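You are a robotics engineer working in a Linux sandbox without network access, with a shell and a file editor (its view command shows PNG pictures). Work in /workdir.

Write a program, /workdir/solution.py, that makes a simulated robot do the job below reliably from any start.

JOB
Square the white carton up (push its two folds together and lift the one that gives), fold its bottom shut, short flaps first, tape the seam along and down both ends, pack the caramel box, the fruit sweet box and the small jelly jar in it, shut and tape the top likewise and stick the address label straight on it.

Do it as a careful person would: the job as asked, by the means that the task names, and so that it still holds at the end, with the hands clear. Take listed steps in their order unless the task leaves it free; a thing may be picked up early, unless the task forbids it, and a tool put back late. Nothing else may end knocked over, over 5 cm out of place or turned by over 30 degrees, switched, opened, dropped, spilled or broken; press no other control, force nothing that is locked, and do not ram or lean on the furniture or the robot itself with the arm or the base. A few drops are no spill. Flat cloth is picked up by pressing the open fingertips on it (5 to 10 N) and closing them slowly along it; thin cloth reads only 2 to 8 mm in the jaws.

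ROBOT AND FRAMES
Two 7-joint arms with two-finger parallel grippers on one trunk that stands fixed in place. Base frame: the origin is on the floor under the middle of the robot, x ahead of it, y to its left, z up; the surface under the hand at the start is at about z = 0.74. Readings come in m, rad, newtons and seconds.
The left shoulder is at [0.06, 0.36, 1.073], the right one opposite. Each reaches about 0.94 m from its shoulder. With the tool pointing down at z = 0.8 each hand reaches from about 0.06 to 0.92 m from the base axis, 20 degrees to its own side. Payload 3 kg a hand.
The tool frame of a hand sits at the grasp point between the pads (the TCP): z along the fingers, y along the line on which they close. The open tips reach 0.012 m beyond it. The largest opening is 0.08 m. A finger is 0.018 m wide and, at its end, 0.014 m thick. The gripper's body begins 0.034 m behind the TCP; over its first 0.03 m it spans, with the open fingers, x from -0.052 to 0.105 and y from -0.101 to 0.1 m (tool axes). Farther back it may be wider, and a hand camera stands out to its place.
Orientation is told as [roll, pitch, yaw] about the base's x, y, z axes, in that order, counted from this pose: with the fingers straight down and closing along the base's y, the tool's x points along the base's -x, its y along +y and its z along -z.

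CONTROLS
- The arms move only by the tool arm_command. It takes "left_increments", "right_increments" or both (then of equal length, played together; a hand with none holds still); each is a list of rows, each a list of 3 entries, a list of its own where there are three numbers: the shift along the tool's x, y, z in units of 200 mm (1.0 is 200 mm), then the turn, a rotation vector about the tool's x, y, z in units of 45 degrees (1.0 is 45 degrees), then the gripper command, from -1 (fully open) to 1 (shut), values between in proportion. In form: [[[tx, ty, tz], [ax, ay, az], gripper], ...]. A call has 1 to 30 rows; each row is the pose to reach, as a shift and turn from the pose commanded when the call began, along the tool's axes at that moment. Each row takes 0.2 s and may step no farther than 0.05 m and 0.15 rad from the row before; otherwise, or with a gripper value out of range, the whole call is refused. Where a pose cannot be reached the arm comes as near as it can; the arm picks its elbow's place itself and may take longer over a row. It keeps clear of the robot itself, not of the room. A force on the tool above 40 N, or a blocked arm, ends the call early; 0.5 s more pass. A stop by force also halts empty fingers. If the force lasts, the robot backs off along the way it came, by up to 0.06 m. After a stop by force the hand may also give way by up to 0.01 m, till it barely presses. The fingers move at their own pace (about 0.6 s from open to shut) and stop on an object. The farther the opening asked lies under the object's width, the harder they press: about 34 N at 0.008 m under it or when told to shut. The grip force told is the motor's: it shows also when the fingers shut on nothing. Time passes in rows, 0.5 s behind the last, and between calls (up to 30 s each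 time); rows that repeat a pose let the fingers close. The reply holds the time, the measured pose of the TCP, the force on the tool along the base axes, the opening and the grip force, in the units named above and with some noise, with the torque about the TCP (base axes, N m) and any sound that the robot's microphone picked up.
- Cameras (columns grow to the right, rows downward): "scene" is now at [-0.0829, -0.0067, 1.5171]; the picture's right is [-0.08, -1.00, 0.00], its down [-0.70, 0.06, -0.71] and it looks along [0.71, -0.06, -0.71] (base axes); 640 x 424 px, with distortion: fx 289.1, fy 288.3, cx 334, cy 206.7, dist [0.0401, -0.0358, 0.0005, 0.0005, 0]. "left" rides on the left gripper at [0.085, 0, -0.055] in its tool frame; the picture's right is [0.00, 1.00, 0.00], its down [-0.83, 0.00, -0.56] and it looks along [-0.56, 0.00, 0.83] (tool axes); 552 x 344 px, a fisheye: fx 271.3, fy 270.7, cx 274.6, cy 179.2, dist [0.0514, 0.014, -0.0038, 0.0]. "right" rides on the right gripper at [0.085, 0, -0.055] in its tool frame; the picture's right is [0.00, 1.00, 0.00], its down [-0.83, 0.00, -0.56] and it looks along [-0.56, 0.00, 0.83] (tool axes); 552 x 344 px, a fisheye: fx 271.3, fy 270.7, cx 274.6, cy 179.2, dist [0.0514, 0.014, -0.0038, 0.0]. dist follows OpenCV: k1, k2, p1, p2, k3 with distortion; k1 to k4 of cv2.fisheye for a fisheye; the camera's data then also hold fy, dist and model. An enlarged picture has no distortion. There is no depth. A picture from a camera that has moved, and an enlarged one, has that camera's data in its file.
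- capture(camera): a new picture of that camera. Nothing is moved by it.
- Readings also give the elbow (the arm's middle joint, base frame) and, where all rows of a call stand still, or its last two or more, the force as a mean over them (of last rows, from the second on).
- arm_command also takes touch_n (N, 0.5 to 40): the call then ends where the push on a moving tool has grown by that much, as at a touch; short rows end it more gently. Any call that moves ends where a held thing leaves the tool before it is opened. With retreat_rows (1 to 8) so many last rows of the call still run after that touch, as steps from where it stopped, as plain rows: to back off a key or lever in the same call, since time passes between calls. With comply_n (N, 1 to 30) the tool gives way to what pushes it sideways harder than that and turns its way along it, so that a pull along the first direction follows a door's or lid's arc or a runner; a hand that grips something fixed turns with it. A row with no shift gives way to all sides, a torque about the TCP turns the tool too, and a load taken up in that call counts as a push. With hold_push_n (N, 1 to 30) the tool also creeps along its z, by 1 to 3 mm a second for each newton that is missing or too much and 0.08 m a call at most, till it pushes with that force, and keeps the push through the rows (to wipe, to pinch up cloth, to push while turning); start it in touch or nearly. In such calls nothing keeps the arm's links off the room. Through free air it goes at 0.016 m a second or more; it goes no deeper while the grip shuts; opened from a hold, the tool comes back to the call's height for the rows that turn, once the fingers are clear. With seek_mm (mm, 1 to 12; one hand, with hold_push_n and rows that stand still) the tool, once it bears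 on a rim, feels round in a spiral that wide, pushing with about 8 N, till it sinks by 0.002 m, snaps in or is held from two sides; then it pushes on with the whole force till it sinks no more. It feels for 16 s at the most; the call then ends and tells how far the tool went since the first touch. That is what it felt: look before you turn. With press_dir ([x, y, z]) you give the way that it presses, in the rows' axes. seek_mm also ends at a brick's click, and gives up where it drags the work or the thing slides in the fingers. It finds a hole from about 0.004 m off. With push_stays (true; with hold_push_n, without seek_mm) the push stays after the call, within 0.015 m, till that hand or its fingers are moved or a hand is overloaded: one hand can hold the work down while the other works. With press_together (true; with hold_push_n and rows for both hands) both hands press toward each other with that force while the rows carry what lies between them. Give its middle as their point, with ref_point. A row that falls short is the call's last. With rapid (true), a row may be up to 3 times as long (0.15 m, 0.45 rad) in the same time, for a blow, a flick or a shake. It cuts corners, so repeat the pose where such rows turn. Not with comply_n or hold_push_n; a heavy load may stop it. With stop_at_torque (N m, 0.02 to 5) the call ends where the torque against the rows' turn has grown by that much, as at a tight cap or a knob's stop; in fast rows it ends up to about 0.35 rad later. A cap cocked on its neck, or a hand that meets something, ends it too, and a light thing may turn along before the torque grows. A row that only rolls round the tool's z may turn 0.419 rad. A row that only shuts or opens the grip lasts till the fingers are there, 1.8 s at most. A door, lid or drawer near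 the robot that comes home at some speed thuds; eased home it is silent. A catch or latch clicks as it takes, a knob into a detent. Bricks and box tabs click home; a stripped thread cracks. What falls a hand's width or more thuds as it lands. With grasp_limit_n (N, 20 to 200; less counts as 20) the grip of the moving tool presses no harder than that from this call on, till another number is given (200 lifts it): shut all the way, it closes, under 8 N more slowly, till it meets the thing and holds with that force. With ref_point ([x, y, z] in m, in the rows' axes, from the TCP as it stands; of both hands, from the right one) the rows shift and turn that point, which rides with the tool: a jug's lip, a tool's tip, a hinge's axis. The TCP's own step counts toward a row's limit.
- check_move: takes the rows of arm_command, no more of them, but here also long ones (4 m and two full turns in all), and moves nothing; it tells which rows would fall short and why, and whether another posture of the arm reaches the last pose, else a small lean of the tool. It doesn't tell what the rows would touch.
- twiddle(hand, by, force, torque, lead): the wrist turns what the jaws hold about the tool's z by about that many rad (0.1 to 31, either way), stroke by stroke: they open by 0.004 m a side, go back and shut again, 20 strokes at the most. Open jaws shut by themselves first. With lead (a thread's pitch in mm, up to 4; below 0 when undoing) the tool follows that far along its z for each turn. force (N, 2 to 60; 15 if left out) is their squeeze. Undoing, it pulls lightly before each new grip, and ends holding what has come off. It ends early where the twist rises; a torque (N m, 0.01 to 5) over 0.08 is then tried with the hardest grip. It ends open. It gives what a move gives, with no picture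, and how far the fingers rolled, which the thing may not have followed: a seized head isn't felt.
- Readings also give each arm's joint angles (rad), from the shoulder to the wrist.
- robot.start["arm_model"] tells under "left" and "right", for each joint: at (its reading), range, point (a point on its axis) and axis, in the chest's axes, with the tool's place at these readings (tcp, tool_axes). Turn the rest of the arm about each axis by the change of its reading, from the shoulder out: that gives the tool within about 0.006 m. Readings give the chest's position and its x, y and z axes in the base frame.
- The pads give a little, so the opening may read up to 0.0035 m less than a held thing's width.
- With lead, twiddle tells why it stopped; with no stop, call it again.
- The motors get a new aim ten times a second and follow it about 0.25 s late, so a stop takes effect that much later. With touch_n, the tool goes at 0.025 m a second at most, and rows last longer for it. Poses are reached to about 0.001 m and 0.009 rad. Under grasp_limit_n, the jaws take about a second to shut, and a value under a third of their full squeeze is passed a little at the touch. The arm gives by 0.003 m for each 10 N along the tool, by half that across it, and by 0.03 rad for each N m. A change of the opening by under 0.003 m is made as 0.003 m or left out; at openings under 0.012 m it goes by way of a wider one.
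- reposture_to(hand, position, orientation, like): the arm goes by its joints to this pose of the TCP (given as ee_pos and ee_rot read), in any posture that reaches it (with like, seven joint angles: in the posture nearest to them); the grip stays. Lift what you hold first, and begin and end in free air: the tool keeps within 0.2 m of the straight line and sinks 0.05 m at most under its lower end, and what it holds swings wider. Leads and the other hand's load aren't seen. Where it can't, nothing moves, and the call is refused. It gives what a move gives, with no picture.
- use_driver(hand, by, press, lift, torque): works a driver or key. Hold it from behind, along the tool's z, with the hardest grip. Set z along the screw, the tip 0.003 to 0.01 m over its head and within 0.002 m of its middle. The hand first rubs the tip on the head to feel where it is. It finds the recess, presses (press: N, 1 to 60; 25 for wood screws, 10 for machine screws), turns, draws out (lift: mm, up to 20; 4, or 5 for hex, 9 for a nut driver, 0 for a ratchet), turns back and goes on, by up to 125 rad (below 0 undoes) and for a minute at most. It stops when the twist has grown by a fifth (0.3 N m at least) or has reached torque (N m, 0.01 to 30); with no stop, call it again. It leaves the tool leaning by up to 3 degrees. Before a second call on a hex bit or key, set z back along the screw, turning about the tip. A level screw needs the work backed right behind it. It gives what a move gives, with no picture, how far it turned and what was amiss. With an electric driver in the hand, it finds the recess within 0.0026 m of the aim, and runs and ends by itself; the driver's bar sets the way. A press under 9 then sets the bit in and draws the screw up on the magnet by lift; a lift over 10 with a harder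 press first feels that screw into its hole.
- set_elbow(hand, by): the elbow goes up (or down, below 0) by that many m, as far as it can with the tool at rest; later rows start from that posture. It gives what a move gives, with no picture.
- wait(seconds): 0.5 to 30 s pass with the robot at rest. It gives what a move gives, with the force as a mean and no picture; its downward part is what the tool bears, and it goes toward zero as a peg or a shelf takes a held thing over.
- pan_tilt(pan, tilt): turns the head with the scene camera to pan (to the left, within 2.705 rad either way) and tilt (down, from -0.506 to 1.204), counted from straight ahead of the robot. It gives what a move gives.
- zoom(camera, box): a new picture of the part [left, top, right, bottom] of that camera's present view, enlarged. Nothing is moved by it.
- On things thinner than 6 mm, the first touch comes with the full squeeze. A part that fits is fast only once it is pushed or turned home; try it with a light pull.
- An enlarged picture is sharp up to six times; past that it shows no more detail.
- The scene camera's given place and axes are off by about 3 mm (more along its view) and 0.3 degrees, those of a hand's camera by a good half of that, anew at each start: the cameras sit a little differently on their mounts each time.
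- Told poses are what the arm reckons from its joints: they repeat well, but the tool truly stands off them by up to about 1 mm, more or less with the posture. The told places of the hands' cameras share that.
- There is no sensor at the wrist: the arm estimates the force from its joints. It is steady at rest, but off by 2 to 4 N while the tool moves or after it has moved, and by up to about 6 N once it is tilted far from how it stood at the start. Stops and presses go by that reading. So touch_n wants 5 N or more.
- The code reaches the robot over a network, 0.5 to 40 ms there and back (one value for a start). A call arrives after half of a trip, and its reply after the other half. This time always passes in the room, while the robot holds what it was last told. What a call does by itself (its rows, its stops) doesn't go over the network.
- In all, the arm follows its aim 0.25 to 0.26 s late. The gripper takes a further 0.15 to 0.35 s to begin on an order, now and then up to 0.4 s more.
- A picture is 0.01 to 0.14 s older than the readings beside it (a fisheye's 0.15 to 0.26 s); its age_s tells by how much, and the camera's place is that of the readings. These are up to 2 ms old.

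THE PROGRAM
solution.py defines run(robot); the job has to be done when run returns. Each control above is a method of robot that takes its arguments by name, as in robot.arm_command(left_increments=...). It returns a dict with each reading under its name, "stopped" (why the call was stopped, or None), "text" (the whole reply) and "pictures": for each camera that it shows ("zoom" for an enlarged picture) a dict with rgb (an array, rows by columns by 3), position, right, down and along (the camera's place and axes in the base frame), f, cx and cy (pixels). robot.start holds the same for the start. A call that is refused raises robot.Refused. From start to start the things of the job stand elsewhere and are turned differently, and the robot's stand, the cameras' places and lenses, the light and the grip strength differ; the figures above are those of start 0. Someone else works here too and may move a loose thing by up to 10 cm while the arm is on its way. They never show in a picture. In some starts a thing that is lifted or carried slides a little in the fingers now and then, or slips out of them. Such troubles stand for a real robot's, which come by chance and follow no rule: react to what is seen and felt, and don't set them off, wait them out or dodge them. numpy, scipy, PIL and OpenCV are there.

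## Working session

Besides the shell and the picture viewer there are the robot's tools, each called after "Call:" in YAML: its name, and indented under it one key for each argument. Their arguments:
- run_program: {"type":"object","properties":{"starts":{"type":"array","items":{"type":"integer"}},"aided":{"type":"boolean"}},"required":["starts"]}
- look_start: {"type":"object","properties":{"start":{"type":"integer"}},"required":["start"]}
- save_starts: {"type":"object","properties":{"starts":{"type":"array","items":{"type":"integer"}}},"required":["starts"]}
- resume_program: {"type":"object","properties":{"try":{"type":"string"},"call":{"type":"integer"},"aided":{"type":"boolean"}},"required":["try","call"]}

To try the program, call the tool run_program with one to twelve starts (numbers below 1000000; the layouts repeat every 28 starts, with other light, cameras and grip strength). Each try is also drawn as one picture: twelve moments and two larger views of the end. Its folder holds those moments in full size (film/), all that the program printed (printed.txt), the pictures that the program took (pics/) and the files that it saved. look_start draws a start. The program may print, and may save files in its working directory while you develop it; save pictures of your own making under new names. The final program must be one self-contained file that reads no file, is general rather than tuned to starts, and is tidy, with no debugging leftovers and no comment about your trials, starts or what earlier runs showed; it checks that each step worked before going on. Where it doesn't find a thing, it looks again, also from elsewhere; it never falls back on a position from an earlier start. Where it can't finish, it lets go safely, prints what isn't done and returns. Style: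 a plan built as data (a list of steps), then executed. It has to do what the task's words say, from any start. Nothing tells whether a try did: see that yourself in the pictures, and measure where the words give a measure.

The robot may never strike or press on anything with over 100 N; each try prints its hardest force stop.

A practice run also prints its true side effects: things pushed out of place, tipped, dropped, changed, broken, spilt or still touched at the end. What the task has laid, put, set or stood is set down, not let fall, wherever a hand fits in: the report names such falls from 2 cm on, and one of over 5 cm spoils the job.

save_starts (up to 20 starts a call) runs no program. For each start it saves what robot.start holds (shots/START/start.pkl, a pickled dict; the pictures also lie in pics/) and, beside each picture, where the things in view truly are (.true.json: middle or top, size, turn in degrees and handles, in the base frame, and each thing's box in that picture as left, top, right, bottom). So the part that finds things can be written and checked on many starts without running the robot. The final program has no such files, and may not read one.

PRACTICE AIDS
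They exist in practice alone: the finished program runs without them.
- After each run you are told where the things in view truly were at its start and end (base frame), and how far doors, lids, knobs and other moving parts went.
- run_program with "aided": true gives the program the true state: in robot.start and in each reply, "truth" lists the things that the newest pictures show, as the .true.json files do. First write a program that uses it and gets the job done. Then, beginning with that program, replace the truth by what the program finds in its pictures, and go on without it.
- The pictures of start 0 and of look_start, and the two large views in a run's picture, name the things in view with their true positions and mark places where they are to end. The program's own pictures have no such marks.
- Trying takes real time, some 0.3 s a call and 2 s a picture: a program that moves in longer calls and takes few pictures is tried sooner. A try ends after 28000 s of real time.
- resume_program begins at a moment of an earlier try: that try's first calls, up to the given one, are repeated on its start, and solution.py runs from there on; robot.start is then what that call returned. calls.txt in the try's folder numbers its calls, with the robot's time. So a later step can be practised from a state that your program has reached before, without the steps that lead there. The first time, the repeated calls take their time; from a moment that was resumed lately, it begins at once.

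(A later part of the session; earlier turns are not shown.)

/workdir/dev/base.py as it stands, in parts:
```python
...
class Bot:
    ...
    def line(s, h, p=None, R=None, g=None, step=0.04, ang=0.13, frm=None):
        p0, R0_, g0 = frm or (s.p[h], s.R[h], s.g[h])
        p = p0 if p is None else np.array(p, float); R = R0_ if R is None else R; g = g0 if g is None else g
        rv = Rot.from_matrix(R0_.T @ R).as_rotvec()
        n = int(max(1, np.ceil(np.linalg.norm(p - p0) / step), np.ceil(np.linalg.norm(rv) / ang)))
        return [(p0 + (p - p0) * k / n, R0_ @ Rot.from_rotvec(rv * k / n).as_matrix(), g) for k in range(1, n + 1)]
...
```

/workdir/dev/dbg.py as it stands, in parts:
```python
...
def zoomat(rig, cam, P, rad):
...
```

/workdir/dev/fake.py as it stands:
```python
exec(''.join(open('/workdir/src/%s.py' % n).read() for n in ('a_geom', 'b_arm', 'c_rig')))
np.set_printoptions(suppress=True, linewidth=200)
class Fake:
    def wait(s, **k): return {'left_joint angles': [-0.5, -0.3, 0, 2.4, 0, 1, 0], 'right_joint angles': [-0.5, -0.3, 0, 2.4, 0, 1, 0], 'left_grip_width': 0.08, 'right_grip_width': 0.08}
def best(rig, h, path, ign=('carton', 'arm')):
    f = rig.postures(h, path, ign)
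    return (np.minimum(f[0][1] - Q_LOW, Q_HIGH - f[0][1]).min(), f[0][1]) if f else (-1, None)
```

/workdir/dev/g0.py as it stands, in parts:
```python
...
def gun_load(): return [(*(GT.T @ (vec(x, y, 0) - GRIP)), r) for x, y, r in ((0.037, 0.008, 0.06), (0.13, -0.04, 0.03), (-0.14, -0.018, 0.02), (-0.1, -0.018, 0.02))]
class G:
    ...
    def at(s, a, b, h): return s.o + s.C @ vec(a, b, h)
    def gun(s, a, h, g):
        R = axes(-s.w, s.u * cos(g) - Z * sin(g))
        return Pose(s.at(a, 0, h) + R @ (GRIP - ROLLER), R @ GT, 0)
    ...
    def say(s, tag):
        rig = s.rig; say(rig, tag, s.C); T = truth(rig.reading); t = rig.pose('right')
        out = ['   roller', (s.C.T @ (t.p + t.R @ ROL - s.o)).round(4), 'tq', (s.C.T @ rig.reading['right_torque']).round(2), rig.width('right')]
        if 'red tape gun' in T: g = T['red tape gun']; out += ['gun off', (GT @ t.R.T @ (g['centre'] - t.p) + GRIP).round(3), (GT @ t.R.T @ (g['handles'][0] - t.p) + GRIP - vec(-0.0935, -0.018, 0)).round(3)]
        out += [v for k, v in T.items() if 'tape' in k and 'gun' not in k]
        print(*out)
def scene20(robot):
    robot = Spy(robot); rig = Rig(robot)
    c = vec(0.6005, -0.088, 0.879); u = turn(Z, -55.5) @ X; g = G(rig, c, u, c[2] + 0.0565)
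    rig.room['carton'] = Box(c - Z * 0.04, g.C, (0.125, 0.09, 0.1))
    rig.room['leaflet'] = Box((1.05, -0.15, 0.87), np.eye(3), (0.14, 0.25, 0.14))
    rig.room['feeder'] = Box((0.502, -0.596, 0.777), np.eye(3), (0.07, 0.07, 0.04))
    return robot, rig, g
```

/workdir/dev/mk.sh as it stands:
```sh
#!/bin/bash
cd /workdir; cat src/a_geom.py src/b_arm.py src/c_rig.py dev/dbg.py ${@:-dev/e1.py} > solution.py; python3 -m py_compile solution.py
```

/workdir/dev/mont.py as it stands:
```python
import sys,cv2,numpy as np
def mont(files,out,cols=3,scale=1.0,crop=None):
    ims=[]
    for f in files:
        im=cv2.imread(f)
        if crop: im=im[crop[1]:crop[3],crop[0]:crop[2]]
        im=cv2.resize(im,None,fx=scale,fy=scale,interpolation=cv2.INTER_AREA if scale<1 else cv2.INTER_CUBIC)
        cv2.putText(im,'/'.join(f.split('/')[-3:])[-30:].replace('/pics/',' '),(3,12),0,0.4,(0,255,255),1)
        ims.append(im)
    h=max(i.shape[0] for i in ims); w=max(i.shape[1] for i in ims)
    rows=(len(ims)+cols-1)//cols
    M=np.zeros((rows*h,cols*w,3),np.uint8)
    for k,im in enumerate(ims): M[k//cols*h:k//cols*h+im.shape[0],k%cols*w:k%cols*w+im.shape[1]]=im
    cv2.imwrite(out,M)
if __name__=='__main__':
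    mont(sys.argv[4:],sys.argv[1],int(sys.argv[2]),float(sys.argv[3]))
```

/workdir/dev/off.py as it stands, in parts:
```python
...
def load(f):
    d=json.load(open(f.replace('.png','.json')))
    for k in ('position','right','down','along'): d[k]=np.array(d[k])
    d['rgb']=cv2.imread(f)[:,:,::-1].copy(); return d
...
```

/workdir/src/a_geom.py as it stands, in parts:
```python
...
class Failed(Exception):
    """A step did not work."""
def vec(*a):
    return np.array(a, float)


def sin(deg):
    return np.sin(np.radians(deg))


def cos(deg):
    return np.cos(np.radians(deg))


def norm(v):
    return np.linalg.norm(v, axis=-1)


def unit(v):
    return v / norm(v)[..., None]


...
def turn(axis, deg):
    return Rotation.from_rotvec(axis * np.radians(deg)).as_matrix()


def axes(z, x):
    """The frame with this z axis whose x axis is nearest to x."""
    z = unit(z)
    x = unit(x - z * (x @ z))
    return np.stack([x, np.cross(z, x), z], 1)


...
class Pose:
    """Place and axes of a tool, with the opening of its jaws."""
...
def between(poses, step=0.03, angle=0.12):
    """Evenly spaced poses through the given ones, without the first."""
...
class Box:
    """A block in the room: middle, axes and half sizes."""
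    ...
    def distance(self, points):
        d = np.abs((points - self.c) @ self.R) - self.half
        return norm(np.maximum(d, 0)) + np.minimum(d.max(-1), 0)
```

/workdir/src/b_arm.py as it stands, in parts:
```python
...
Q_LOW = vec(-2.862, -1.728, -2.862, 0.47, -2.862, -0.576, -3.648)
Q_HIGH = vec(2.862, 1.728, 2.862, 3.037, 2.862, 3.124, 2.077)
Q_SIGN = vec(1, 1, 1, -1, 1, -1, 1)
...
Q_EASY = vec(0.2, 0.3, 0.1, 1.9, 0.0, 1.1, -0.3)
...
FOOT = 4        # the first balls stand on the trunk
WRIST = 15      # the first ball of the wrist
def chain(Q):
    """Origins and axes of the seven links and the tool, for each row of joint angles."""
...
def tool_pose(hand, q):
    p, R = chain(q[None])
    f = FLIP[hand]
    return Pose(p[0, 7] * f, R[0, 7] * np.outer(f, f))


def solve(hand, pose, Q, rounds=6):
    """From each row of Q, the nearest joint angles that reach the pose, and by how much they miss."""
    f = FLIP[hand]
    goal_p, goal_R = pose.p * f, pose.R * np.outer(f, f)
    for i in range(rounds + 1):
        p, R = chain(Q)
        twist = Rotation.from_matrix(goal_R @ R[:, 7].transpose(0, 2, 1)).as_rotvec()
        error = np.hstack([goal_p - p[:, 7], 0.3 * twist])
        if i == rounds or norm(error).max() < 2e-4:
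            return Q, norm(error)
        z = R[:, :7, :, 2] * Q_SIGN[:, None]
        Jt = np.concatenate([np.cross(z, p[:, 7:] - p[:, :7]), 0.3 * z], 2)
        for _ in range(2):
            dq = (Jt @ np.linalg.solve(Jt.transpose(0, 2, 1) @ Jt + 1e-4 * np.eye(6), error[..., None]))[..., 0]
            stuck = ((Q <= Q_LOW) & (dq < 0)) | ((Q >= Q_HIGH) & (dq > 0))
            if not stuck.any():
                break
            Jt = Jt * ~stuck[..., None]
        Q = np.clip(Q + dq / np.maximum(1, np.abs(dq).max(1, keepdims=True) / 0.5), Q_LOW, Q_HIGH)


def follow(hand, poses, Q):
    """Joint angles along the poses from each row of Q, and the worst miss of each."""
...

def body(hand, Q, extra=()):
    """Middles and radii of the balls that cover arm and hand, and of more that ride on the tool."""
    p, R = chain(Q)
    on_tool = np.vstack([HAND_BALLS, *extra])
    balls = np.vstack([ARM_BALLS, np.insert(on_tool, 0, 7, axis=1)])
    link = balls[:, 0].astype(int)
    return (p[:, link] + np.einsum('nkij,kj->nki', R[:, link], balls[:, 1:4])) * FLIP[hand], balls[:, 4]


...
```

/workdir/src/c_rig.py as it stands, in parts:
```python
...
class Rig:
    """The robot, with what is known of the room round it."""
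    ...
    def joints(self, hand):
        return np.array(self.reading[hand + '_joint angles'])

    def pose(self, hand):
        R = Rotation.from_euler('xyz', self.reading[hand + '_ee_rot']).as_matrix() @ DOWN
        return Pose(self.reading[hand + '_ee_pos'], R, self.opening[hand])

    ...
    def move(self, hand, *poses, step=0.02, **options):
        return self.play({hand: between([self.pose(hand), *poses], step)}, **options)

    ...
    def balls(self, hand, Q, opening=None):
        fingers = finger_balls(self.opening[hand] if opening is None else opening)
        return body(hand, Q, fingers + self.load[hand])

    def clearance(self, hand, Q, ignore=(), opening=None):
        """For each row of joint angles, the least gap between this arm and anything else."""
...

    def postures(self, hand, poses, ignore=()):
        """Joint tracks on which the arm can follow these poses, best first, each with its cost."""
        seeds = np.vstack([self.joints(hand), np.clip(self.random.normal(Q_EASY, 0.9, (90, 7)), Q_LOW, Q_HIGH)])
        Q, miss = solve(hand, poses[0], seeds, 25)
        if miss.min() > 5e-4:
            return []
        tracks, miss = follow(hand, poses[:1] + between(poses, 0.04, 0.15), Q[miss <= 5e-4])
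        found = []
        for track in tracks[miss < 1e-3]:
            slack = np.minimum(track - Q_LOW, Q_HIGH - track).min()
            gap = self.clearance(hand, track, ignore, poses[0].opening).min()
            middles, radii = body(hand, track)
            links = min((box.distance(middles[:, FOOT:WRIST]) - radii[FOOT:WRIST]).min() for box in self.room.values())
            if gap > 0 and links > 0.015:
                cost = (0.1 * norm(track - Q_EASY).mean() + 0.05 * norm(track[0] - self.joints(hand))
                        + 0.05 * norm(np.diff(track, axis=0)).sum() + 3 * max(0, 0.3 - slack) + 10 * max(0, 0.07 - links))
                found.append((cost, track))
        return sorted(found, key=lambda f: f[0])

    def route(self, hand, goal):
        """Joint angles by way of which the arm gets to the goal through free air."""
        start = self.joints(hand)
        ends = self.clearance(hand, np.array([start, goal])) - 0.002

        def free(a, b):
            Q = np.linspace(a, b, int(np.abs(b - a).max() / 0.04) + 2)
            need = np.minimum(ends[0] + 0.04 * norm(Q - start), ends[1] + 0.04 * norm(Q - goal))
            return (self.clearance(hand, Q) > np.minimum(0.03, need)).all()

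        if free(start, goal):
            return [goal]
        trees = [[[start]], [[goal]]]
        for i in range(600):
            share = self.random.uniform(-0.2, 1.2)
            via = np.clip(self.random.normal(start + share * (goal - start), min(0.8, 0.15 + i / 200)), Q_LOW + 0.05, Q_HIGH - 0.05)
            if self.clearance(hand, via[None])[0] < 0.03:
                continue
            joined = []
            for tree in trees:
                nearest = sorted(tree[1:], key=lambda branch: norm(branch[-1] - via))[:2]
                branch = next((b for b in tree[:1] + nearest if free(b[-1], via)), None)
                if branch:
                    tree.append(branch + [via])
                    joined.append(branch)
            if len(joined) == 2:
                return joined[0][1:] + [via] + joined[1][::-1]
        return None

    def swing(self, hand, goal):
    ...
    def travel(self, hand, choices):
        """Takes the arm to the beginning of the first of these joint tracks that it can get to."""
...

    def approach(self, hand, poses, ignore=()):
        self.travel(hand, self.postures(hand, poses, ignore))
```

Call:
resume_program:
  try: "032_start20"
  call: 168
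  aided: true

```text
start 20: the program ran to its end; ended at 513 s after 3 calls; force stops 0; side effects: gift gun is still touched; picture: runs/033_start20/film.png
truly, at the start (base frame, m): white carton middle [0.556, -0.059, 0.742], turned -78.0 degrees; caramel box middle [0.693, 0.192, 0.757], turned 68.0 degrees; white carton inside top [0.51, -0.068, 0.828], turned -78.0 degrees; fruit sweet box middle [0.559, 0.241, 0.755], turned 117.0 degrees; small jelly jar middle [0.862, 0.005, 0.769], turned 155.0 degrees; address label middle [0.476, -0.594, 0.815], turned -94.0 degrees; white carton back bottom flap middle [0.496, -0.244, 0.752], turned to 0.0 degrees (shut 90.0, open 0.0); white carton back wall middle [0.59, -0.225, 0.752], turned to 178.0 degrees (shut 90.0, open 0.0); white carton left wall middle [0.549, -0.024, 0.749], turned to 2.0 degrees (shut 90.0, open 0.0); white carton left top flap middle [0.64, -0.006, 0.749], turned to 0.0 degrees (shut 90.0, open 0.0); white carton back top flap middle [0.685, -0.206, 0.752], turned to 0.0 degrees (shut 90.0, open 0.0); white carton left bottom flap middle [0.459, -0.043, 0.749], turned to 0.0 degrees (shut 90.0, open 0.0); white carton front top flap middle [0.651, -0.039, 0.742], turned to 0.0 degrees (shut 90.0, open 0.0); white carton front bottom flap middle [0.462, -0.078, 0.742], turned to 0.0 degrees (shut 90.0, open 0.0); red tape gun middle [0.759, -0.453, 0.769], turned -1.0 degrees; label feeder middle [0.502, -0.596, 0.777], turned -94.0 degrees
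truly, at the end (base frame, m): white carton middle [0.528, -0.137, 0.879], turned -55.0 degrees; caramel box middle [0.693, 0.192, 0.757], turned 68.0 degrees; white carton inside top [0.6, -0.088, 0.926], turned -55.0 degrees; fruit sweet box middle [0.559, 0.241, 0.755], turned 117.0 degrees; small jelly jar middle [0.862, 0.005, 0.769], turned 155.0 degrees; address label middle [0.476, -0.594, 0.815], turned -94.0 degrees; red tape gun middle [0.611, -0.102, 1.086], turned 121.0 degrees; white carton back bottom flap middle [0.636, -0.064, 0.932], turned to 90.4 degrees (shut 90.0, open 0.0); white carton front bottom flap middle [0.564, -0.113, 0.932], turned to 90.4 degrees (shut 90.0, open 0.0); white carton right bottom flap middle [0.645, -0.153, 0.926], turned to 92.5 degrees (shut 90.0, open 0.0); white carton left bottom flap middle [0.555, -0.024, 0.926], turned to 92.9 degrees (shut 90.0, open 0.0); white carton back wall middle [0.672, -0.039, 0.879], turned to 90.3 degrees (shut 90.0, open 0.0); white carton right wall middle [0.669, -0.189, 0.879], turned to 89.7 degrees (shut 90.0, open 0.0); white carton left wall middle [0.531, 0.012, 0.879], turned to 89.7 degrees (shut 90.0, open 0.0); white carton left top flap middle [0.531, 0.012, 0.787], turned to -0.0 degrees (shut 90.0, open 0.0); white carton front top flap middle [0.529, -0.137, 0.783], turned to 0.5 degrees (shut 90.0, open 0.0)
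truly, parts that move: white carton back bottom flap turns from 90 (shut) to 0 (open) degrees: 0 at the start, 0 to 90.4 on the way, 90.4 at the end; white carton back wall turns from 90 (shut) to 0 (open) degrees: 178 at the start, 90.3 to 178 on the way, 90.3 at the end; white carton left wall turns from 90 (shut) to 0 (open) degrees: 2 at the start, 2 to 89.7 on the way, 89.7 at the end; white carton left top flap turns from 90 (shut) to 0 (open) degrees: 0 at the start, 0 to 0 on the way, -0 at the end; white carton back top flap turns from 90 (shut) to 0 (open) degrees: 0 at the start, 0 to 0 on the way, 0 at the end; white carton left bottom flap turns from 90 (shut) to 0 (open) degrees: 0 at the start, 0 to 92.9 on the way, 92.9 at the end; white carton front top flap turns from 90 (shut) to 0 (open) degrees: 0 at the start, 0 to 0.5 on the way, 0.5 at the end; white carton front bottom flap turns from 90 (shut) to 0 (open) degrees: 0 at the start, 0 to 90.4 on the way, 90.4 at the end
clear -0.0884177827010508 [0.00006779]
```

```bash
cd /workdir && cat >> dev/fake.py <<'EOF'
from PIL import Image, ImageDraw
def draw(rig, qs, name='view/m.png', views=((-90, 90), (180, 10), (-60, 25)), S=420):
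    """qs: list of {hand: q}; one row of views each."""
    W = 440; im = Image.new('RGB', (W * len(views), W * len(qs)), 'white')
    for r, q in enumerate(qs):
        for k, (az, el) in enumerate(views):
            sub = Image.new('RGB', (W, W), 'white'); d = ImageDraw.Draw(sub)
            if el == 90: right, up, to = -Y, X, Z
            else: to = vec(cos(az) * cos(el), sin(az) * cos(el), sin(el)); right = unit(np.cross(Z, to)); up = np.cross(to, right)
            P = lambda p: (W / 2 + S * 0.8 * (p - vec(0.45, 0, 1.05)) @ right, W / 2 - S * 0.8 * (p - vec(0.45, 0, 1.05)) @ up)
            for n, b in rig.room.items():
                for i in range(8):
                    s = np.array([(i >> j & 1) * 2 - 1 for j in range(3)])
                    for j in range(3):
                        if s[j] < 0: t = s.copy(); t[j] = 1; d.line([P(b.at(*(s * b.half))), P(b.at(*(t * b.half)))], fill='black')
            B = []
            for h in q:
                m, rad = rig.balls(h, q[h][None]); n = len(rad) - len(rig.load[h])
                B += [(m[0, i] @ to, m[0, i], rad[i], (255, 160, 0) if i >= n else (120, 160, 255) if h == 'left' else (255, 150, 150)) for i in range(len(rad))]
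            for _, m, rad, col in sorted(B, key=lambda b: b[0]):
                x, y = P(m); rad *= S * 0.8; d.ellipse([x - rad, y - rad, x + rad, y + rad], fill=col, outline='gray')
            im.paste(sub, (k * W, r * W))
    im.save('/workdir/' + name)
EOF
cat > /tmp/a.py <<'EOF'
exec(open('/workdir/dev/fake.py').read()); exec(open('/workdir/dev/g0.py').read())
rig = Rig(Fake())
c = vec(0.6005, -0.088, 0.879); u = turn(Z, -55.5) @ X; g = G(rig, c, u, c[2] + 0.0565)
rig.room['carton'] = Box(c - Z * 0.04, g.C, (0.125, 0.09, 0.1))
rig.load['right'] = gun_load()
q = vec(-0.134, -0.07, 0.663, 2.152, 2.351, 0.131, -2.349)
look = Pose(g.at(-0.2, 0.25, 0.05), axes(-Z + -0.2 * g.w, g.w - 0.3 * g.u), 0.08)
ql = best(rig, 'left', [look])[1][0]
out = []
for k in [(-0.125, 0.0105, 50), (-0.137, -0.05, 30)]:
    t, m = follow('right', between([tool_pose('right', q), g.gun(*k)]), q[None]); q = t[0, -1]; print(q, m)
    out.append({'left': ql, 'right': q})
draw(rig, out)
EOF
python3 /tmp/a.py
```

```text
[-0.86862343 -0.91454328  1.65613586  1.94357271  2.85798985 -0.13756793 -2.59509188] [0.0000656]
[-0.90115387 -1.37547857  1.79166869  1.80054058  2.85931149 -0.25845598 -2.46124193] [0.00002347]
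```

View /workdir/view/m.png

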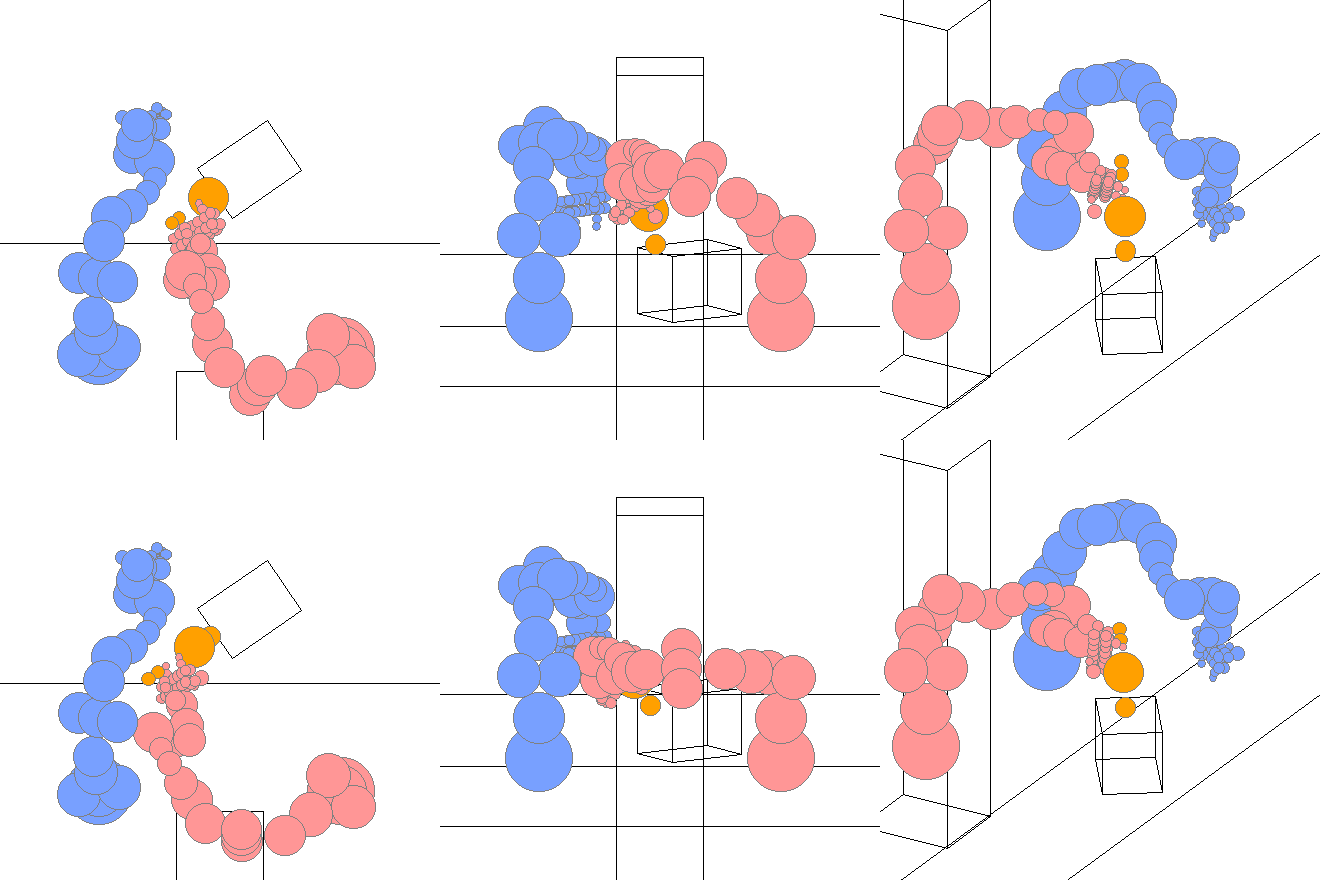

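```bash
cd /workdir && cat >> dev/g0.py <<'EOF'
def stroke(rig, g, K, step=0.005):
    for k in K:
        t, m = follow('right', between([rig.pose('right'), g.gun(*k)]), rig.joints('right')[None]); c = rig.clearance('right', t[0], ['carton']).min()
        if c < -0.008 or m[0] > 0.002: print('clear', c, m); raise SystemExit
        rig.move('right', g.gun(*k), step=step); g.say('along %s' % (k,)); print(rig.joints('right'))
EOF
cat > dev/e1.py <<'EOF'
def run(robot):
    robot, rig, g = scene20(robot)
    rig.load['right'] = gun_load(); rig.opening['right'] = 0
    stroke(rig, g, [(-0.07, 0.0095, 115), (-0.118, 0.0095, 120)])
    zoomat(rig, 'scene', g.at(-0.125, 0, -0.0), 0.07)
    stroke(rig, g, [(-0.18, 0.012, 120)], 0.004)
    zoomat(rig, 'scene', g.at(-0.15, 0, -0.0), 0.07); zoomat(rig, 'left', g.at(-0.15, 0, -0.0), 0.07)
    stroke(rig, g, [(-0.18, 0.012, 140), (-0.18, 0.012, 155)], 0.004)
    zoomat(rig, 'scene', g.at(-0.15, 0, -0.0), 0.07); zoomat(rig, 'left', g.at(-0.15, 0, -0.0), 0.07)
    stroke(rig, g, [(-0.19, 0.012, 165), (-0.21, 0.03, 150)], 0.004)
    zoomat(rig, 'scene', g.at(-0.15, 0, -0.0), 0.07); zoomat(rig, 'left', g.at(-0.15, 0, -0.0), 0.07)
EOF
dev/mk.sh dev/g0.py dev/e1.py; tail -4 runs/033_start20/calls.txt
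```

```text
168 507.7 s arm_command
169 508.7 s wait
170 510.8 s arm_command
171 512.6 s reposture_to
```

Call:
resume_program:
  try: "033_start20"
  call: 171
  aided: true

```text
start 20: the program ran to its end; ended at 532 s after 15 calls; force stops 2, the hardest at 60 N; side effects: gift gun is still touched; picture: runs/034_start20/film.png
truly, at the start (base frame, m): white carton middle [0.556, -0.059, 0.742], turned -78.0 degrees; caramel box middle [0.693, 0.192, 0.757], turned 68.0 degrees; white carton inside top [0.51, -0.068, 0.828], turned -78.0 degrees; fruit sweet box middle [0.559, 0.241, 0.755], turned 117.0 degrees; small jelly jar middle [0.862, 0.005, 0.769], turned 155.0 degrees; address label middle [0.476, -0.594, 0.815], turned -94.0 degrees; white carton back bottom flap middle [0.496, -0.244, 0.752], turned to 0.0 degrees (shut 90.0, open 0.0); white carton back wall middle [0.59, -0.225, 0.752], turned to 178.0 degrees (shut 90.0, open 0.0); white carton left wall middle [0.549, -0.024, 0.749], turned to 2.0 degrees (shut 90.0, open 0.0); white carton left top flap middle [0.64, -0.006, 0.749], turned to 0.0 degrees (shut 90.0, open 0.0); white carton back top flap middle [0.685, -0.206, 0.752], turned to 0.0 degrees (shut 90.0, open 0.0); white carton left bottom flap middle [0.459, -0.043, 0.749], turned to 0.0 degrees (shut 90.0, open 0.0); white carton front top flap middle [0.651, -0.039, 0.742], turned to 0.0 degrees (shut 90.0, open 0.0); white carton front bottom flap middle [0.462, -0.078, 0.742], turned to 0.0 degrees (shut 90.0, open 0.0); red tape gun middle [0.759, -0.453, 0.769], turned -1.0 degrees; label feeder middle [0.502, -0.596, 0.777], turned -94.0 degrees
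truly, at the end (base frame, m): white carton middle [0.529, -0.136, 0.879], turned -55.0 degrees; caramel box middle [0.693, 0.192, 0.757], turned 68.0 degrees; white carton inside top [0.6, -0.086, 0.926], turned -55.0 degrees; fruit sweet box middle [0.559, 0.241, 0.755], turned 117.0 degrees; address label middle [0.476, -0.594, 0.815], turned -94.0 degrees; red tape gun middle [0.569, -0.042, 1.011], turned 125.0 degrees; white carton front bottom flap middle [0.564, -0.111, 0.932], turned to 90.4 degrees (shut 90.0, open 0.0); white carton left bottom flap middle [0.555, -0.022, 0.926], turned to 93.0 degrees (shut 90.0, open 0.0); white carton back bottom flap middle [0.637, -0.062, 0.932], turned to 90.4 degrees (shut 90.0, open 0.0); white carton left wall middle [0.531, 0.014, 0.879], turned to 89.7 degrees (shut 90.0, open 0.0); white carton back wall middle [0.672, -0.037, 0.879], turned to 90.3 degrees (shut 90.0, open 0.0); white carton right wall middle [0.67, -0.187, 0.879], turned to 89.7 degrees (shut 90.0, open 0.0); white carton left top flap middle [0.531, 0.014, 0.787], turned to -0.0 degrees (shut 90.0, open 0.0); white carton front top flap middle [0.529, -0.136, 0.783], turned to -0.0 degrees (shut 90.0, open 0.0); white carton back top flap middle [0.671, -0.038, 0.783], turned to 1.6 degrees (shut 90.0, open 0.0)
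truly, parts that move: white carton back bottom flap turns from 90 (shut) to 0 (open) degrees: 0 at the start, 0 to 90.4 on the way, 90.4 at the end; white carton back wall turns from 90 (shut) to 0 (open) degrees: 178 at the start, 90.3 to 178 on the way, 90.3 at the end; white carton left wall turns from 90 (shut) to 0 (open) degrees: 2 at the start, 2 to 89.7 on the way, 89.7 at the end; white carton left top flap turns from 90 (shut) to 0 (open) degrees: 0 at the start, 0 to 0 on the way, -0 at the end; white carton back top flap turns from 90 (shut) to 0 (open) degrees: 0 at the start, 0 to 1.6 on the way, 1.6 at the end; white carton left bottom flap turns from 90 (shut) to 0 (open) degrees: 0 at the start, 0 to 93 on the way, 93 at the end; white carton front top flap turns from 90 (shut) to 0 (open) degrees: 0 at the start, 0 to 0.6 on the way, -0 at the end; white carton front bottom flap turns from 90 (shut) to 0 (open) degrees: 0 at the start, 0 to 90.5 on the way, 90.4 at the end
.879] yaw=-55.4 v=[ 0.  0. -1.] 
   roller [-0.0684  0.0003  0.0078] tq [ 0.26 -0.06 -0.23] 0.0224 gun off [ 0.002 -0.002 -0.001] [ 0.002  0.001 -0.   ]
[-0.154 -0.038  0.548  2.246  2.093  0.438 -1.808]
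along (-0.118, 0.0095, 120) t518 FL [ 0.2 -0.8  0.3] FR [-1.4 -1.5 -3. ] bb=90 fb=90 lb=93 rb=92 th=89.7 c=[ 0.6   -0.088  0.879] yaw=-55.4 v=[ 0.  0. -1.] 
   roller [-0.1174  0.0008  0.0086] tq [ 0.17 -0.08 -0.07] 0.022 gun off [ 0.001 -0.001 -0.   ] [0.001 0.001 0.   ]
[-0.12  -0.04   0.574  2.267  2.19   0.443 -1.798]
along (-0.18, 0.012, 120) t522 FL [ 1.2 -2.1 -0.1] FR [-0.6 -0.2 -3.6] bb=90 fb=90 lb=93 rb=92 th=89.7 c=[ 0.6   -0.088  0.879] yaw=-55.4 v=[-0.  0. -1.] 
   roller [-0.18    0.0002  0.0123] tq [-0.1  -0.5  -0.12] 0.022 gun off [ 0.002 -0.001 -0.   ] [ 0.001 -0.    -0.   ]
[-0.061 -0.063  0.641  2.262  2.374  0.36  -1.899]
along (-0.18, 0.012, 140) t526 FL [ 1.1 -1.9 -1. ] FR [ 6.9 -0.4 32.5] bb=90 fb=90 lb=93 rb=92 bt=2 th=89.7 c=[ 0.601 -0.088  0.879] yaw=-55.4 v=[-0. -0. -1.] 
   roller [-0.1767  0.0035  0.0303] tq [-0.11  0.3   0.05] 0.0224 gun off [-0.    -0.002  0.001] [-0.     0.001 -0.001]
[-0.134  0.024  0.546  2.327  2.257  0.686 -1.614]
  STOP stopped in row 9 (right hand): the force on the tool passed its limit at 44 N (the readings are from after the stop); the commanded pose is now the measured one
along (-0.18, 0.012, 155) t528 FL [-0.6 -1.   0.8] FR [-1.   0.7  0.9] bb=90 fb=90 lb=93 rb=92 th=89.7 c=[ 0.6   -0.088  0.879] yaw=-55.5 v=[ 0.  0. -1.] 
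   roller [-0.175   0.0022  0.0223] tq [ 0.04 -0.26  0.07] 0.0251 gun off [-0.013 -0.008  0.   ] [-0.014  0.016 -0.001]
[-0.152  0.084  0.525  2.334  2.248  0.764 -1.587]
  STOP stopped in row 7 (right hand): the force on the tool passed its limit at 60 N (the readings are from after the stop); the commanded pose is now the measured one
along (-0.19, 0.012, 165) t530 FL [-0.  -1.3 -2. ] FR [-0.6 -2.1 -1.2] bb=90 fb=90 lb=93 rb=93 bt=2 th=89.7 c=[ 0.6   -0.087  0.879] yaw=-55.2 v=[ 0. -0. -1.] 
   roller [-0.178   0.0015  0.0259] tq [-0.12 -0.65 -0.05] 0.026 gun off [-0.014 -0.013  0.   ] [-0.014  0.023 -0.001]
[-0.166  0.126  0.513  2.337  2.236  0.822 -1.531]
along (-0.21, 0.03, 150) t532 FL [ 0.3 -1.5 -0.9] FR [-0.3 -0.2 -3.1] bb=90 fb=90 lb=93 rb=93 th=89.7 c=[ 0.6   -0.086  0.879] yaw=-55.2 v=[-0.  0. -1.] 
   roller [-0.2096  0.0015  0.0315] tq [-0.2  -0.53  0.09] 0.026 gun off [-0.014 -0.012  0.   ] [-0.014  0.023 -0.002]
[-0.124  0.08   0.546  2.358  2.323  0.782 -1.574]
```

```bash
cd /workdir && python3 dev/mont.py view/m.png 4 0.6 runs/034_start20/pics/*.png $(ls runs/034_start20/film/*.png | tail -1)
```

```text
(no output)
```

View /workdir/view/m.png

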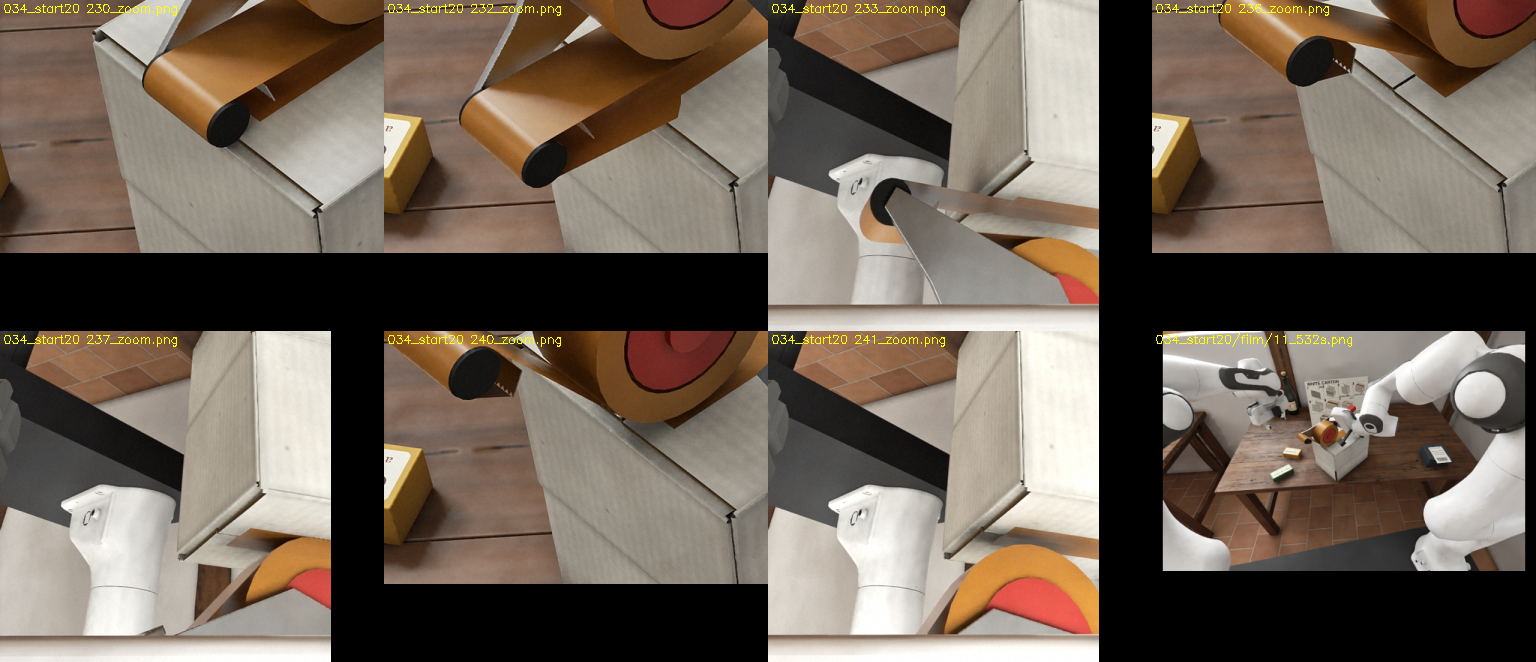

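```bash
cd /workdir && python3 dev/mont.py view/m.png 2 1.1 runs/034_start20/pics/23[2367]*.png; grep -o "sound[^,]*" runs/034_start20/printed.txt | head; head -3 runs/034_start20/printed.txt
```

```text
along (-0.07, 0.0095, 115) t516 FL [0.2 0.3 0. ] FR [-1.6 -1.1 -2.6] bb=90 fb=90 lb=93 rb=92 th=89.7 c=[ 0.6   -0.088  0.879] yaw=-55.4 v=[ 0.  0. -1.] 
   roller [-0.0684  0.0003  0.0078] tq [ 0.26 -0.06 -0.23] 0.0224 gun off [ 0.002 -0.002 -0.001] [ 0.002  0.001 -0.   ]
[-0.154 -0.038  0.548  2.246  2.093  0.438 -1.808]
```

View /workdir/view/m.png

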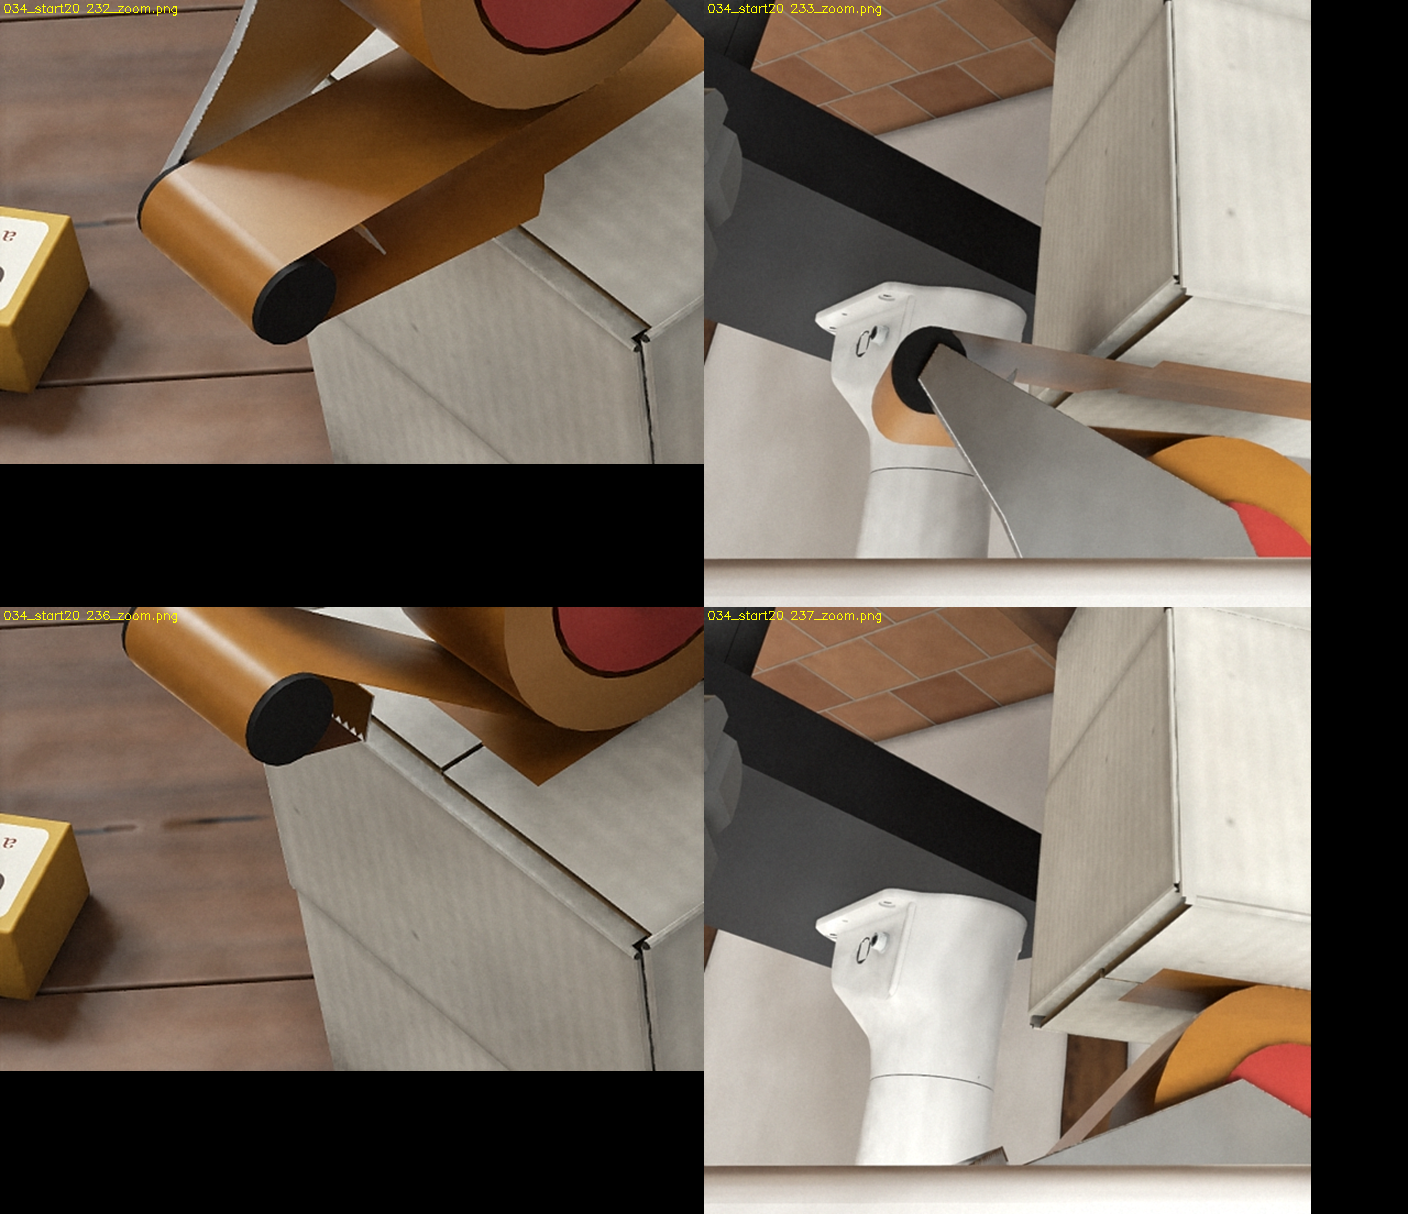

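```bash
cd /workdir
cat > /tmp/a.py <<'EOF'
exec(open('/workdir/dev/fake.py').read()); exec(open('/workdir/dev/g0.py').read())
import sys
rig = Rig(Fake()); rig.load['right'] = gun_load(); rig.opening['right'] = 0
K = [(0.137, -0.05, 135), (0.137, 0, 130), (0.12, 0.012, 115), (0.04, 0.012, 105), (-0.1, 0.012, 70), (-0.12, 0.012, 55), (-0.137, 0, 40), (-0.137, -0.05, 35)]
for top in (0.9355, 0.853):
  for x in (0.56, 0.63, 0.70):
    print('top', top, 'x', x)
    for y in (0.1, 0, -0.1, -0.2, -0.3):
        row = []
        for hd in (-20, -35, -50, -65, -80, -95, -110):
            g = G(rig, vec(x, y, 0), turn(Z, hd) @ X, top)
            s, t = best(rig, 'right', [g.gun(*k) for k in K]); row.append('%5.2f' % s)
        print(y, *row, sep='\t'); sys.stdout.flush()
EOF
time python3 /tmp/a.py
```

```text
top 0.9355 x 0.56
0.1	-1.00	-1.00	 0.13	 0.04	 0.04	-1.00	-1.00
0	-1.00	-1.00	 0.02	 0.21	 0.01	 0.00	-1.00
-0.1	-1.00	-1.00	-1.00	 0.08	 0.24	 0.01	-1.00
-0.2	-1.00	-1.00	-1.00	 0.03	 0.06	 0.00	 0.00
-0.3	-1.00	-1.00	-1.00	-1.00	 0.07	 0.26	 0.18
top 0.9355 x 0.63
0.1	-1.00	-1.00	 0.03	-1.00	-1.00	-1.00	-1.00
0	-1.00	-1.00	 0.00	 0.42	 0.00	-1.00	-1.00
-0.1	-1.00	-1.00	-1.00	 0.12	 0.27	 0.04	-1.00
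-0.2	-1.00	 0.01	-1.00	-1.00	 0.34	 0.05	 0.05
-0.3	-1.00	-1.00	-1.00	-1.00	 0.00	 0.13	 0.08
top 0.9355 x 0.7
0.1	-1.00	-1.00	 0.04	 0.19	-1.00	-1.00	-1.00
0	-1.00	-1.00	 0.00	 0.16	 0.00	-1.00	-1.00
-0.1	-1.00	-1.00	-1.00	 0.00	 0.25	 0.02	-1.00
-0.2	-1.00	-1.00	-1.00	-1.00	 0.07	-1.00	 0.00
-0.3	-1.00	-1.00	 0.01	-1.00	 0.01	 0.00	 0.04
top 0.853 x 0.56
0.1	-1.00	-1.00	 0.00	 0.07	-1.00	-1.00	-1.00
0	-1.00	-1.00	 0.00	 0.16	-1.00	-1.00	-1.00
-0.1	-1.00	-1.00	-1.00	 0.21	 0.00	-1.00	-1.00
-0.2	-1.00	-1.00	-1.00	-1.00	 0.27	 0.01	-1.00
-0.3	-1.00	-1.00	-1.00	-1.00	 0.00	 0.03	 0.02
top 0.853 x 0.63
0.1	-1.00	-1.00	-1.00	 0.05	-1.00	-1.00	-1.00
0	-1.00	-1.00	-1.00	 0.00	 0.02	-1.00	-1.00
-0.1	-1.00	-1.00	-1.00	 0.00	 0.01	-1.00	-1.00
-0.2	-1.00	-1.00	-1.00	-1.00	 0.13	 0.06	-1.00
-0.3	-1.00	-1.00	-1.00	-1.00	 0.03	 0.00	 0.00
top 0.853 x 0.7
0.1	-1.00	-1.00	-1.00	 0.23	-1.00	-1.00	-1.00
0	-1.00	-1.00	-1.00	 0.11	 0.07	-1.00	-1.00
-0.1	-1.00	-1.00	-1.00	-1.00	 0.05	-1.00	-1.00
-0.2	-1.00	-1.00	-1.00	-1.00	 0.21	-1.00	-1.00
-0.3	-1.00	-1.00	-1.00	-1.00	-1.00	 0.16	-1.00
real	0m10.253s
user	0m10.220s
sys	0m0.090s
```

```bash
cd /workdir && python3 - <<'EOF'
import re
s = open('src/b_arm.py').read()
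s = s.replace('''def solve(hand, pose, Q, rounds=6):''', '''def jacobian(p, R):
    z = R[:, :7, :, 2] * Q_SIGN[:, None]
    return np.concatenate([np.cross(z, p[:, 7:] - p[:, :7]), 0.3 * z], 2)


def slack(Q):
    return np.minimum(Q - Q_LOW, Q_HIGH - Q).min(-1)


def solve(hand, pose, Q, rounds=6):''')
s = s.replace('''        z = R[:, :7, :, 2] * Q_SIGN[:, None]
        Jt = np.concatenate([np.cross(z, p[:, 7:] - p[:, :7]), 0.3 * z], 2)
''', '''        Jt = jacobian(p, R)
''')
s = s.replace('''def body(hand, Q, extra=()):''', '''def orbits(hand, pose, Q):
    """From each row of Q, both ways, the joint angles while the elbow swings round and the tool stays."""
    track = [np.vstack([Q, Q])]
    way = np.repeat([np.ones(7), -np.ones(7)], len(Q), 0)
    for _ in range(26):
        idle = np.linalg.svd(jacobian(*chain(track[-1])))[0][..., 6]
        way = idle * np.sign((idle * way).sum(1, keepdims=True))
        track.append(solve(hand, pose, np.clip(track[-1] + 0.2 * way, Q_LOW, Q_HIGH), 3)[0])
    return np.stack(track, 1)


def body(hand, Q, extra=()):''')
open('src/b_arm.py', 'w').write(s)

s = open('src/c_rig.py').read()
a = s.index('    def postures('); b = s.index('    def route(')
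s = s[:a] + '''    def rate(self, hand, poses, Q, ignore):
        """The joint tracks along these poses from each row of Q, and the cost of each."""
        tracks, miss = follow(hand, poses[:1] + between(poses, 0.04, 0.15), Q)
        costs = np.full(len(Q), np.inf)
        for i in np.flatnonzero(miss < 1e-3):
            track = tracks[i]
            middles, radii = body(hand, track)
            links = min((box.distance(middles[:, FOOT:WRIST]) - radii[FOOT:WRIST]).min() for box in self.room.values())
            if links > 0.015 and self.clearance(hand, track, ignore, poses[0].opening).min() > 0:
                moves = norm(np.diff(track, axis=0))
                costs[i] = (0.1 * norm(track - Q_EASY).mean() + 0.05 * moves.sum() + np.maximum(0, moves - 0.4).sum()
                            + 3 * max(0, 0.3 - slack(track).min()) + 10 * max(0, 0.07 - links))
        return tracks, costs

    def postures(self, hand, poses, ignore=(), then=()):
        """Joint tracks on which the arm can follow these poses and then further legs, best first, with their costs."""
        seeds = np.vstack([self.joints(hand), np.clip(self.random.normal(Q_EASY, 0.9, (90, 7)), Q_LOW, Q_HIGH)])
        Q, miss = solve(hand, poses[0], seeds, 25)
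        if miss.min() > 5e-4:
            return []
        tracks, costs = self.rate(hand, poses, Q[miss <= 5e-4], ignore)
        return self.rank(hand, tracks, costs + 0.05 * norm(tracks[:, 0] - self.joints(hand)), tracks, ignore, then)

    def swivels(self, hand, q, poses, ignore=(), then=()):
        """Swings of the elbow after which the arm can follow these poses and then further legs, best first."""
        ways = []
        for orbit in orbits(hand, tool_pose(hand, q), q[None]):
            free = (slack(orbit[1:]) > 0.04) & (self.clearance(hand, orbit[1:], ignore) > 0)
            ways += [orbit[:n + 1] for n in range(np.cumprod(free).sum() + 1)]
        tracks, costs = self.rate(hand, poses, np.array([way[-1] for way in ways]), ignore)
        return self.rank(hand, tracks, costs + [0.01 * len(way) for way in ways], ways, ignore, then)

    def rank(self, hand, tracks, costs, results, ignore, then):
        kept = []
        for i in np.argsort(costs)[:np.isfinite(costs).sum()]:
            if all(norm(tracks[i, -1] - tracks[k, -1]) > (1.2 if then else 0.3) for k in kept):
                kept.append(i)
        if then:
            kept = kept[:4]
            for i in kept:
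                onward = self.swivels(hand, tracks[i, -1], then[0], ignore, then[1:])
                costs[i] += onward[0][0] if onward else np.inf
        return [(costs[i], results[i]) for i in sorted(kept, key=costs.__getitem__) if np.isfinite(costs[i])]

''' + s[b:]
s = s.replace('''    def approach(self, hand, poses, ignore=()):
        self.travel(hand, self.postures(hand, poses, ignore))
''', '''    def approach(self, hand, poses, ignore=(), then=()):
        self.travel(hand, self.postures(hand, poses, ignore, then))

    def swivel(self, hand, poses, ignore=(), then=()):
        """Swings the elbow, with the tool at rest, to where the arm can best follow these poses."""
        choices = self.swivels(hand, self.joints(hand), [self.pose(hand), *poses], ignore, then)
        if not choices:
            raise Failed('the %s arm cannot go on from here' % hand)
        for q in choices[0][1][1:]:
            self.swing(hand, q)
''')
open('src/c_rig.py', 'w').write(s)
EOF
cat > /tmp/a.py <<'EOF'
exec(open('/workdir/dev/fake.py').read()); exec(open('/workdir/dev/g0.py').read())
import sys
rig = Rig(Fake()); rig.load['right'] = gun_load(); rig.opening['right'] = 0
K = [[(0.137, -0.05, 135), (0.137, 0, 130), (0.12, 0.012, 115), (0.04, 0.012, 105)], [(0.04, 0.012, 105), (-0.09, 0.012, 60)], [(-0.09, 0.012, 60), (-0.12, 0.012, 50), (-0.137, 0, 40), (-0.137, -0.05, 35)]]
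for top in (0.9355, 0.853):
  for x in (0.55, 0.68):
    print('top', top, 'x', x)
    for y in (0.1, 0, -0.1, -0.2):
        row = []
        for hd in (-35, -45, -55, -65, -80, -95):
            g = G(rig, vec(x, y, 0), turn(Z, hd) @ X, top)
            L = [[g.gun(*k) for k in l] for l in K]
            f = rig.postures('right', L[0], ('carton', 'arm'), L[1:]); row.append('%5.2f' % f[0][0] if f else '  -')
        print(y, *row, sep='\t'); sys.stdout.flush()
EOF
time python3 /tmp/a.py
```

```text
top 0.9355 x 0.55
0.1	 1.26	  -	 1.42	 2.11	 2.58	  -
0	 1.31	  -	  -	 1.76	 2.22	  -
-0.1	 1.53	 1.37	  -	 1.79	 1.81	 2.45
-0.2	 2.68	 1.82	 1.43	  -	 1.51	 1.71
top 0.9355 x 0.68
0.1	  -	 1.18	  -	 1.26	  -	  -
0	 1.73	 1.24	 1.25	 1.55	 1.71	  -
-0.1	 2.84	 1.32	 1.29	  -	 1.40	 2.32
-0.2	  -	 1.92	 1.36	 1.34	  -	  -
top 0.853 x 0.55
0.1	  -	  -	 1.68	 2.14	  -	  -
0	 1.48	  -	  -	  -	  -	  -
-0.1	 2.03	  -	  -	  -	 2.48	  -
-0.2	 2.98	 2.18	  -	  -	 1.83	 2.61
top 0.853 x 0.68
0.1	  -	 1.29	  -	 1.70	  -	  -
0	  -	 1.44	  -	 1.75	 2.26	  -
-0.1	  -	 1.97	  -	  -	 1.90	  -
-0.2	  -	 2.82	 1.70	  -	 1.60	 2.31
real	0m21.996s
user	0m22.135s
sys	0m0.048s
```

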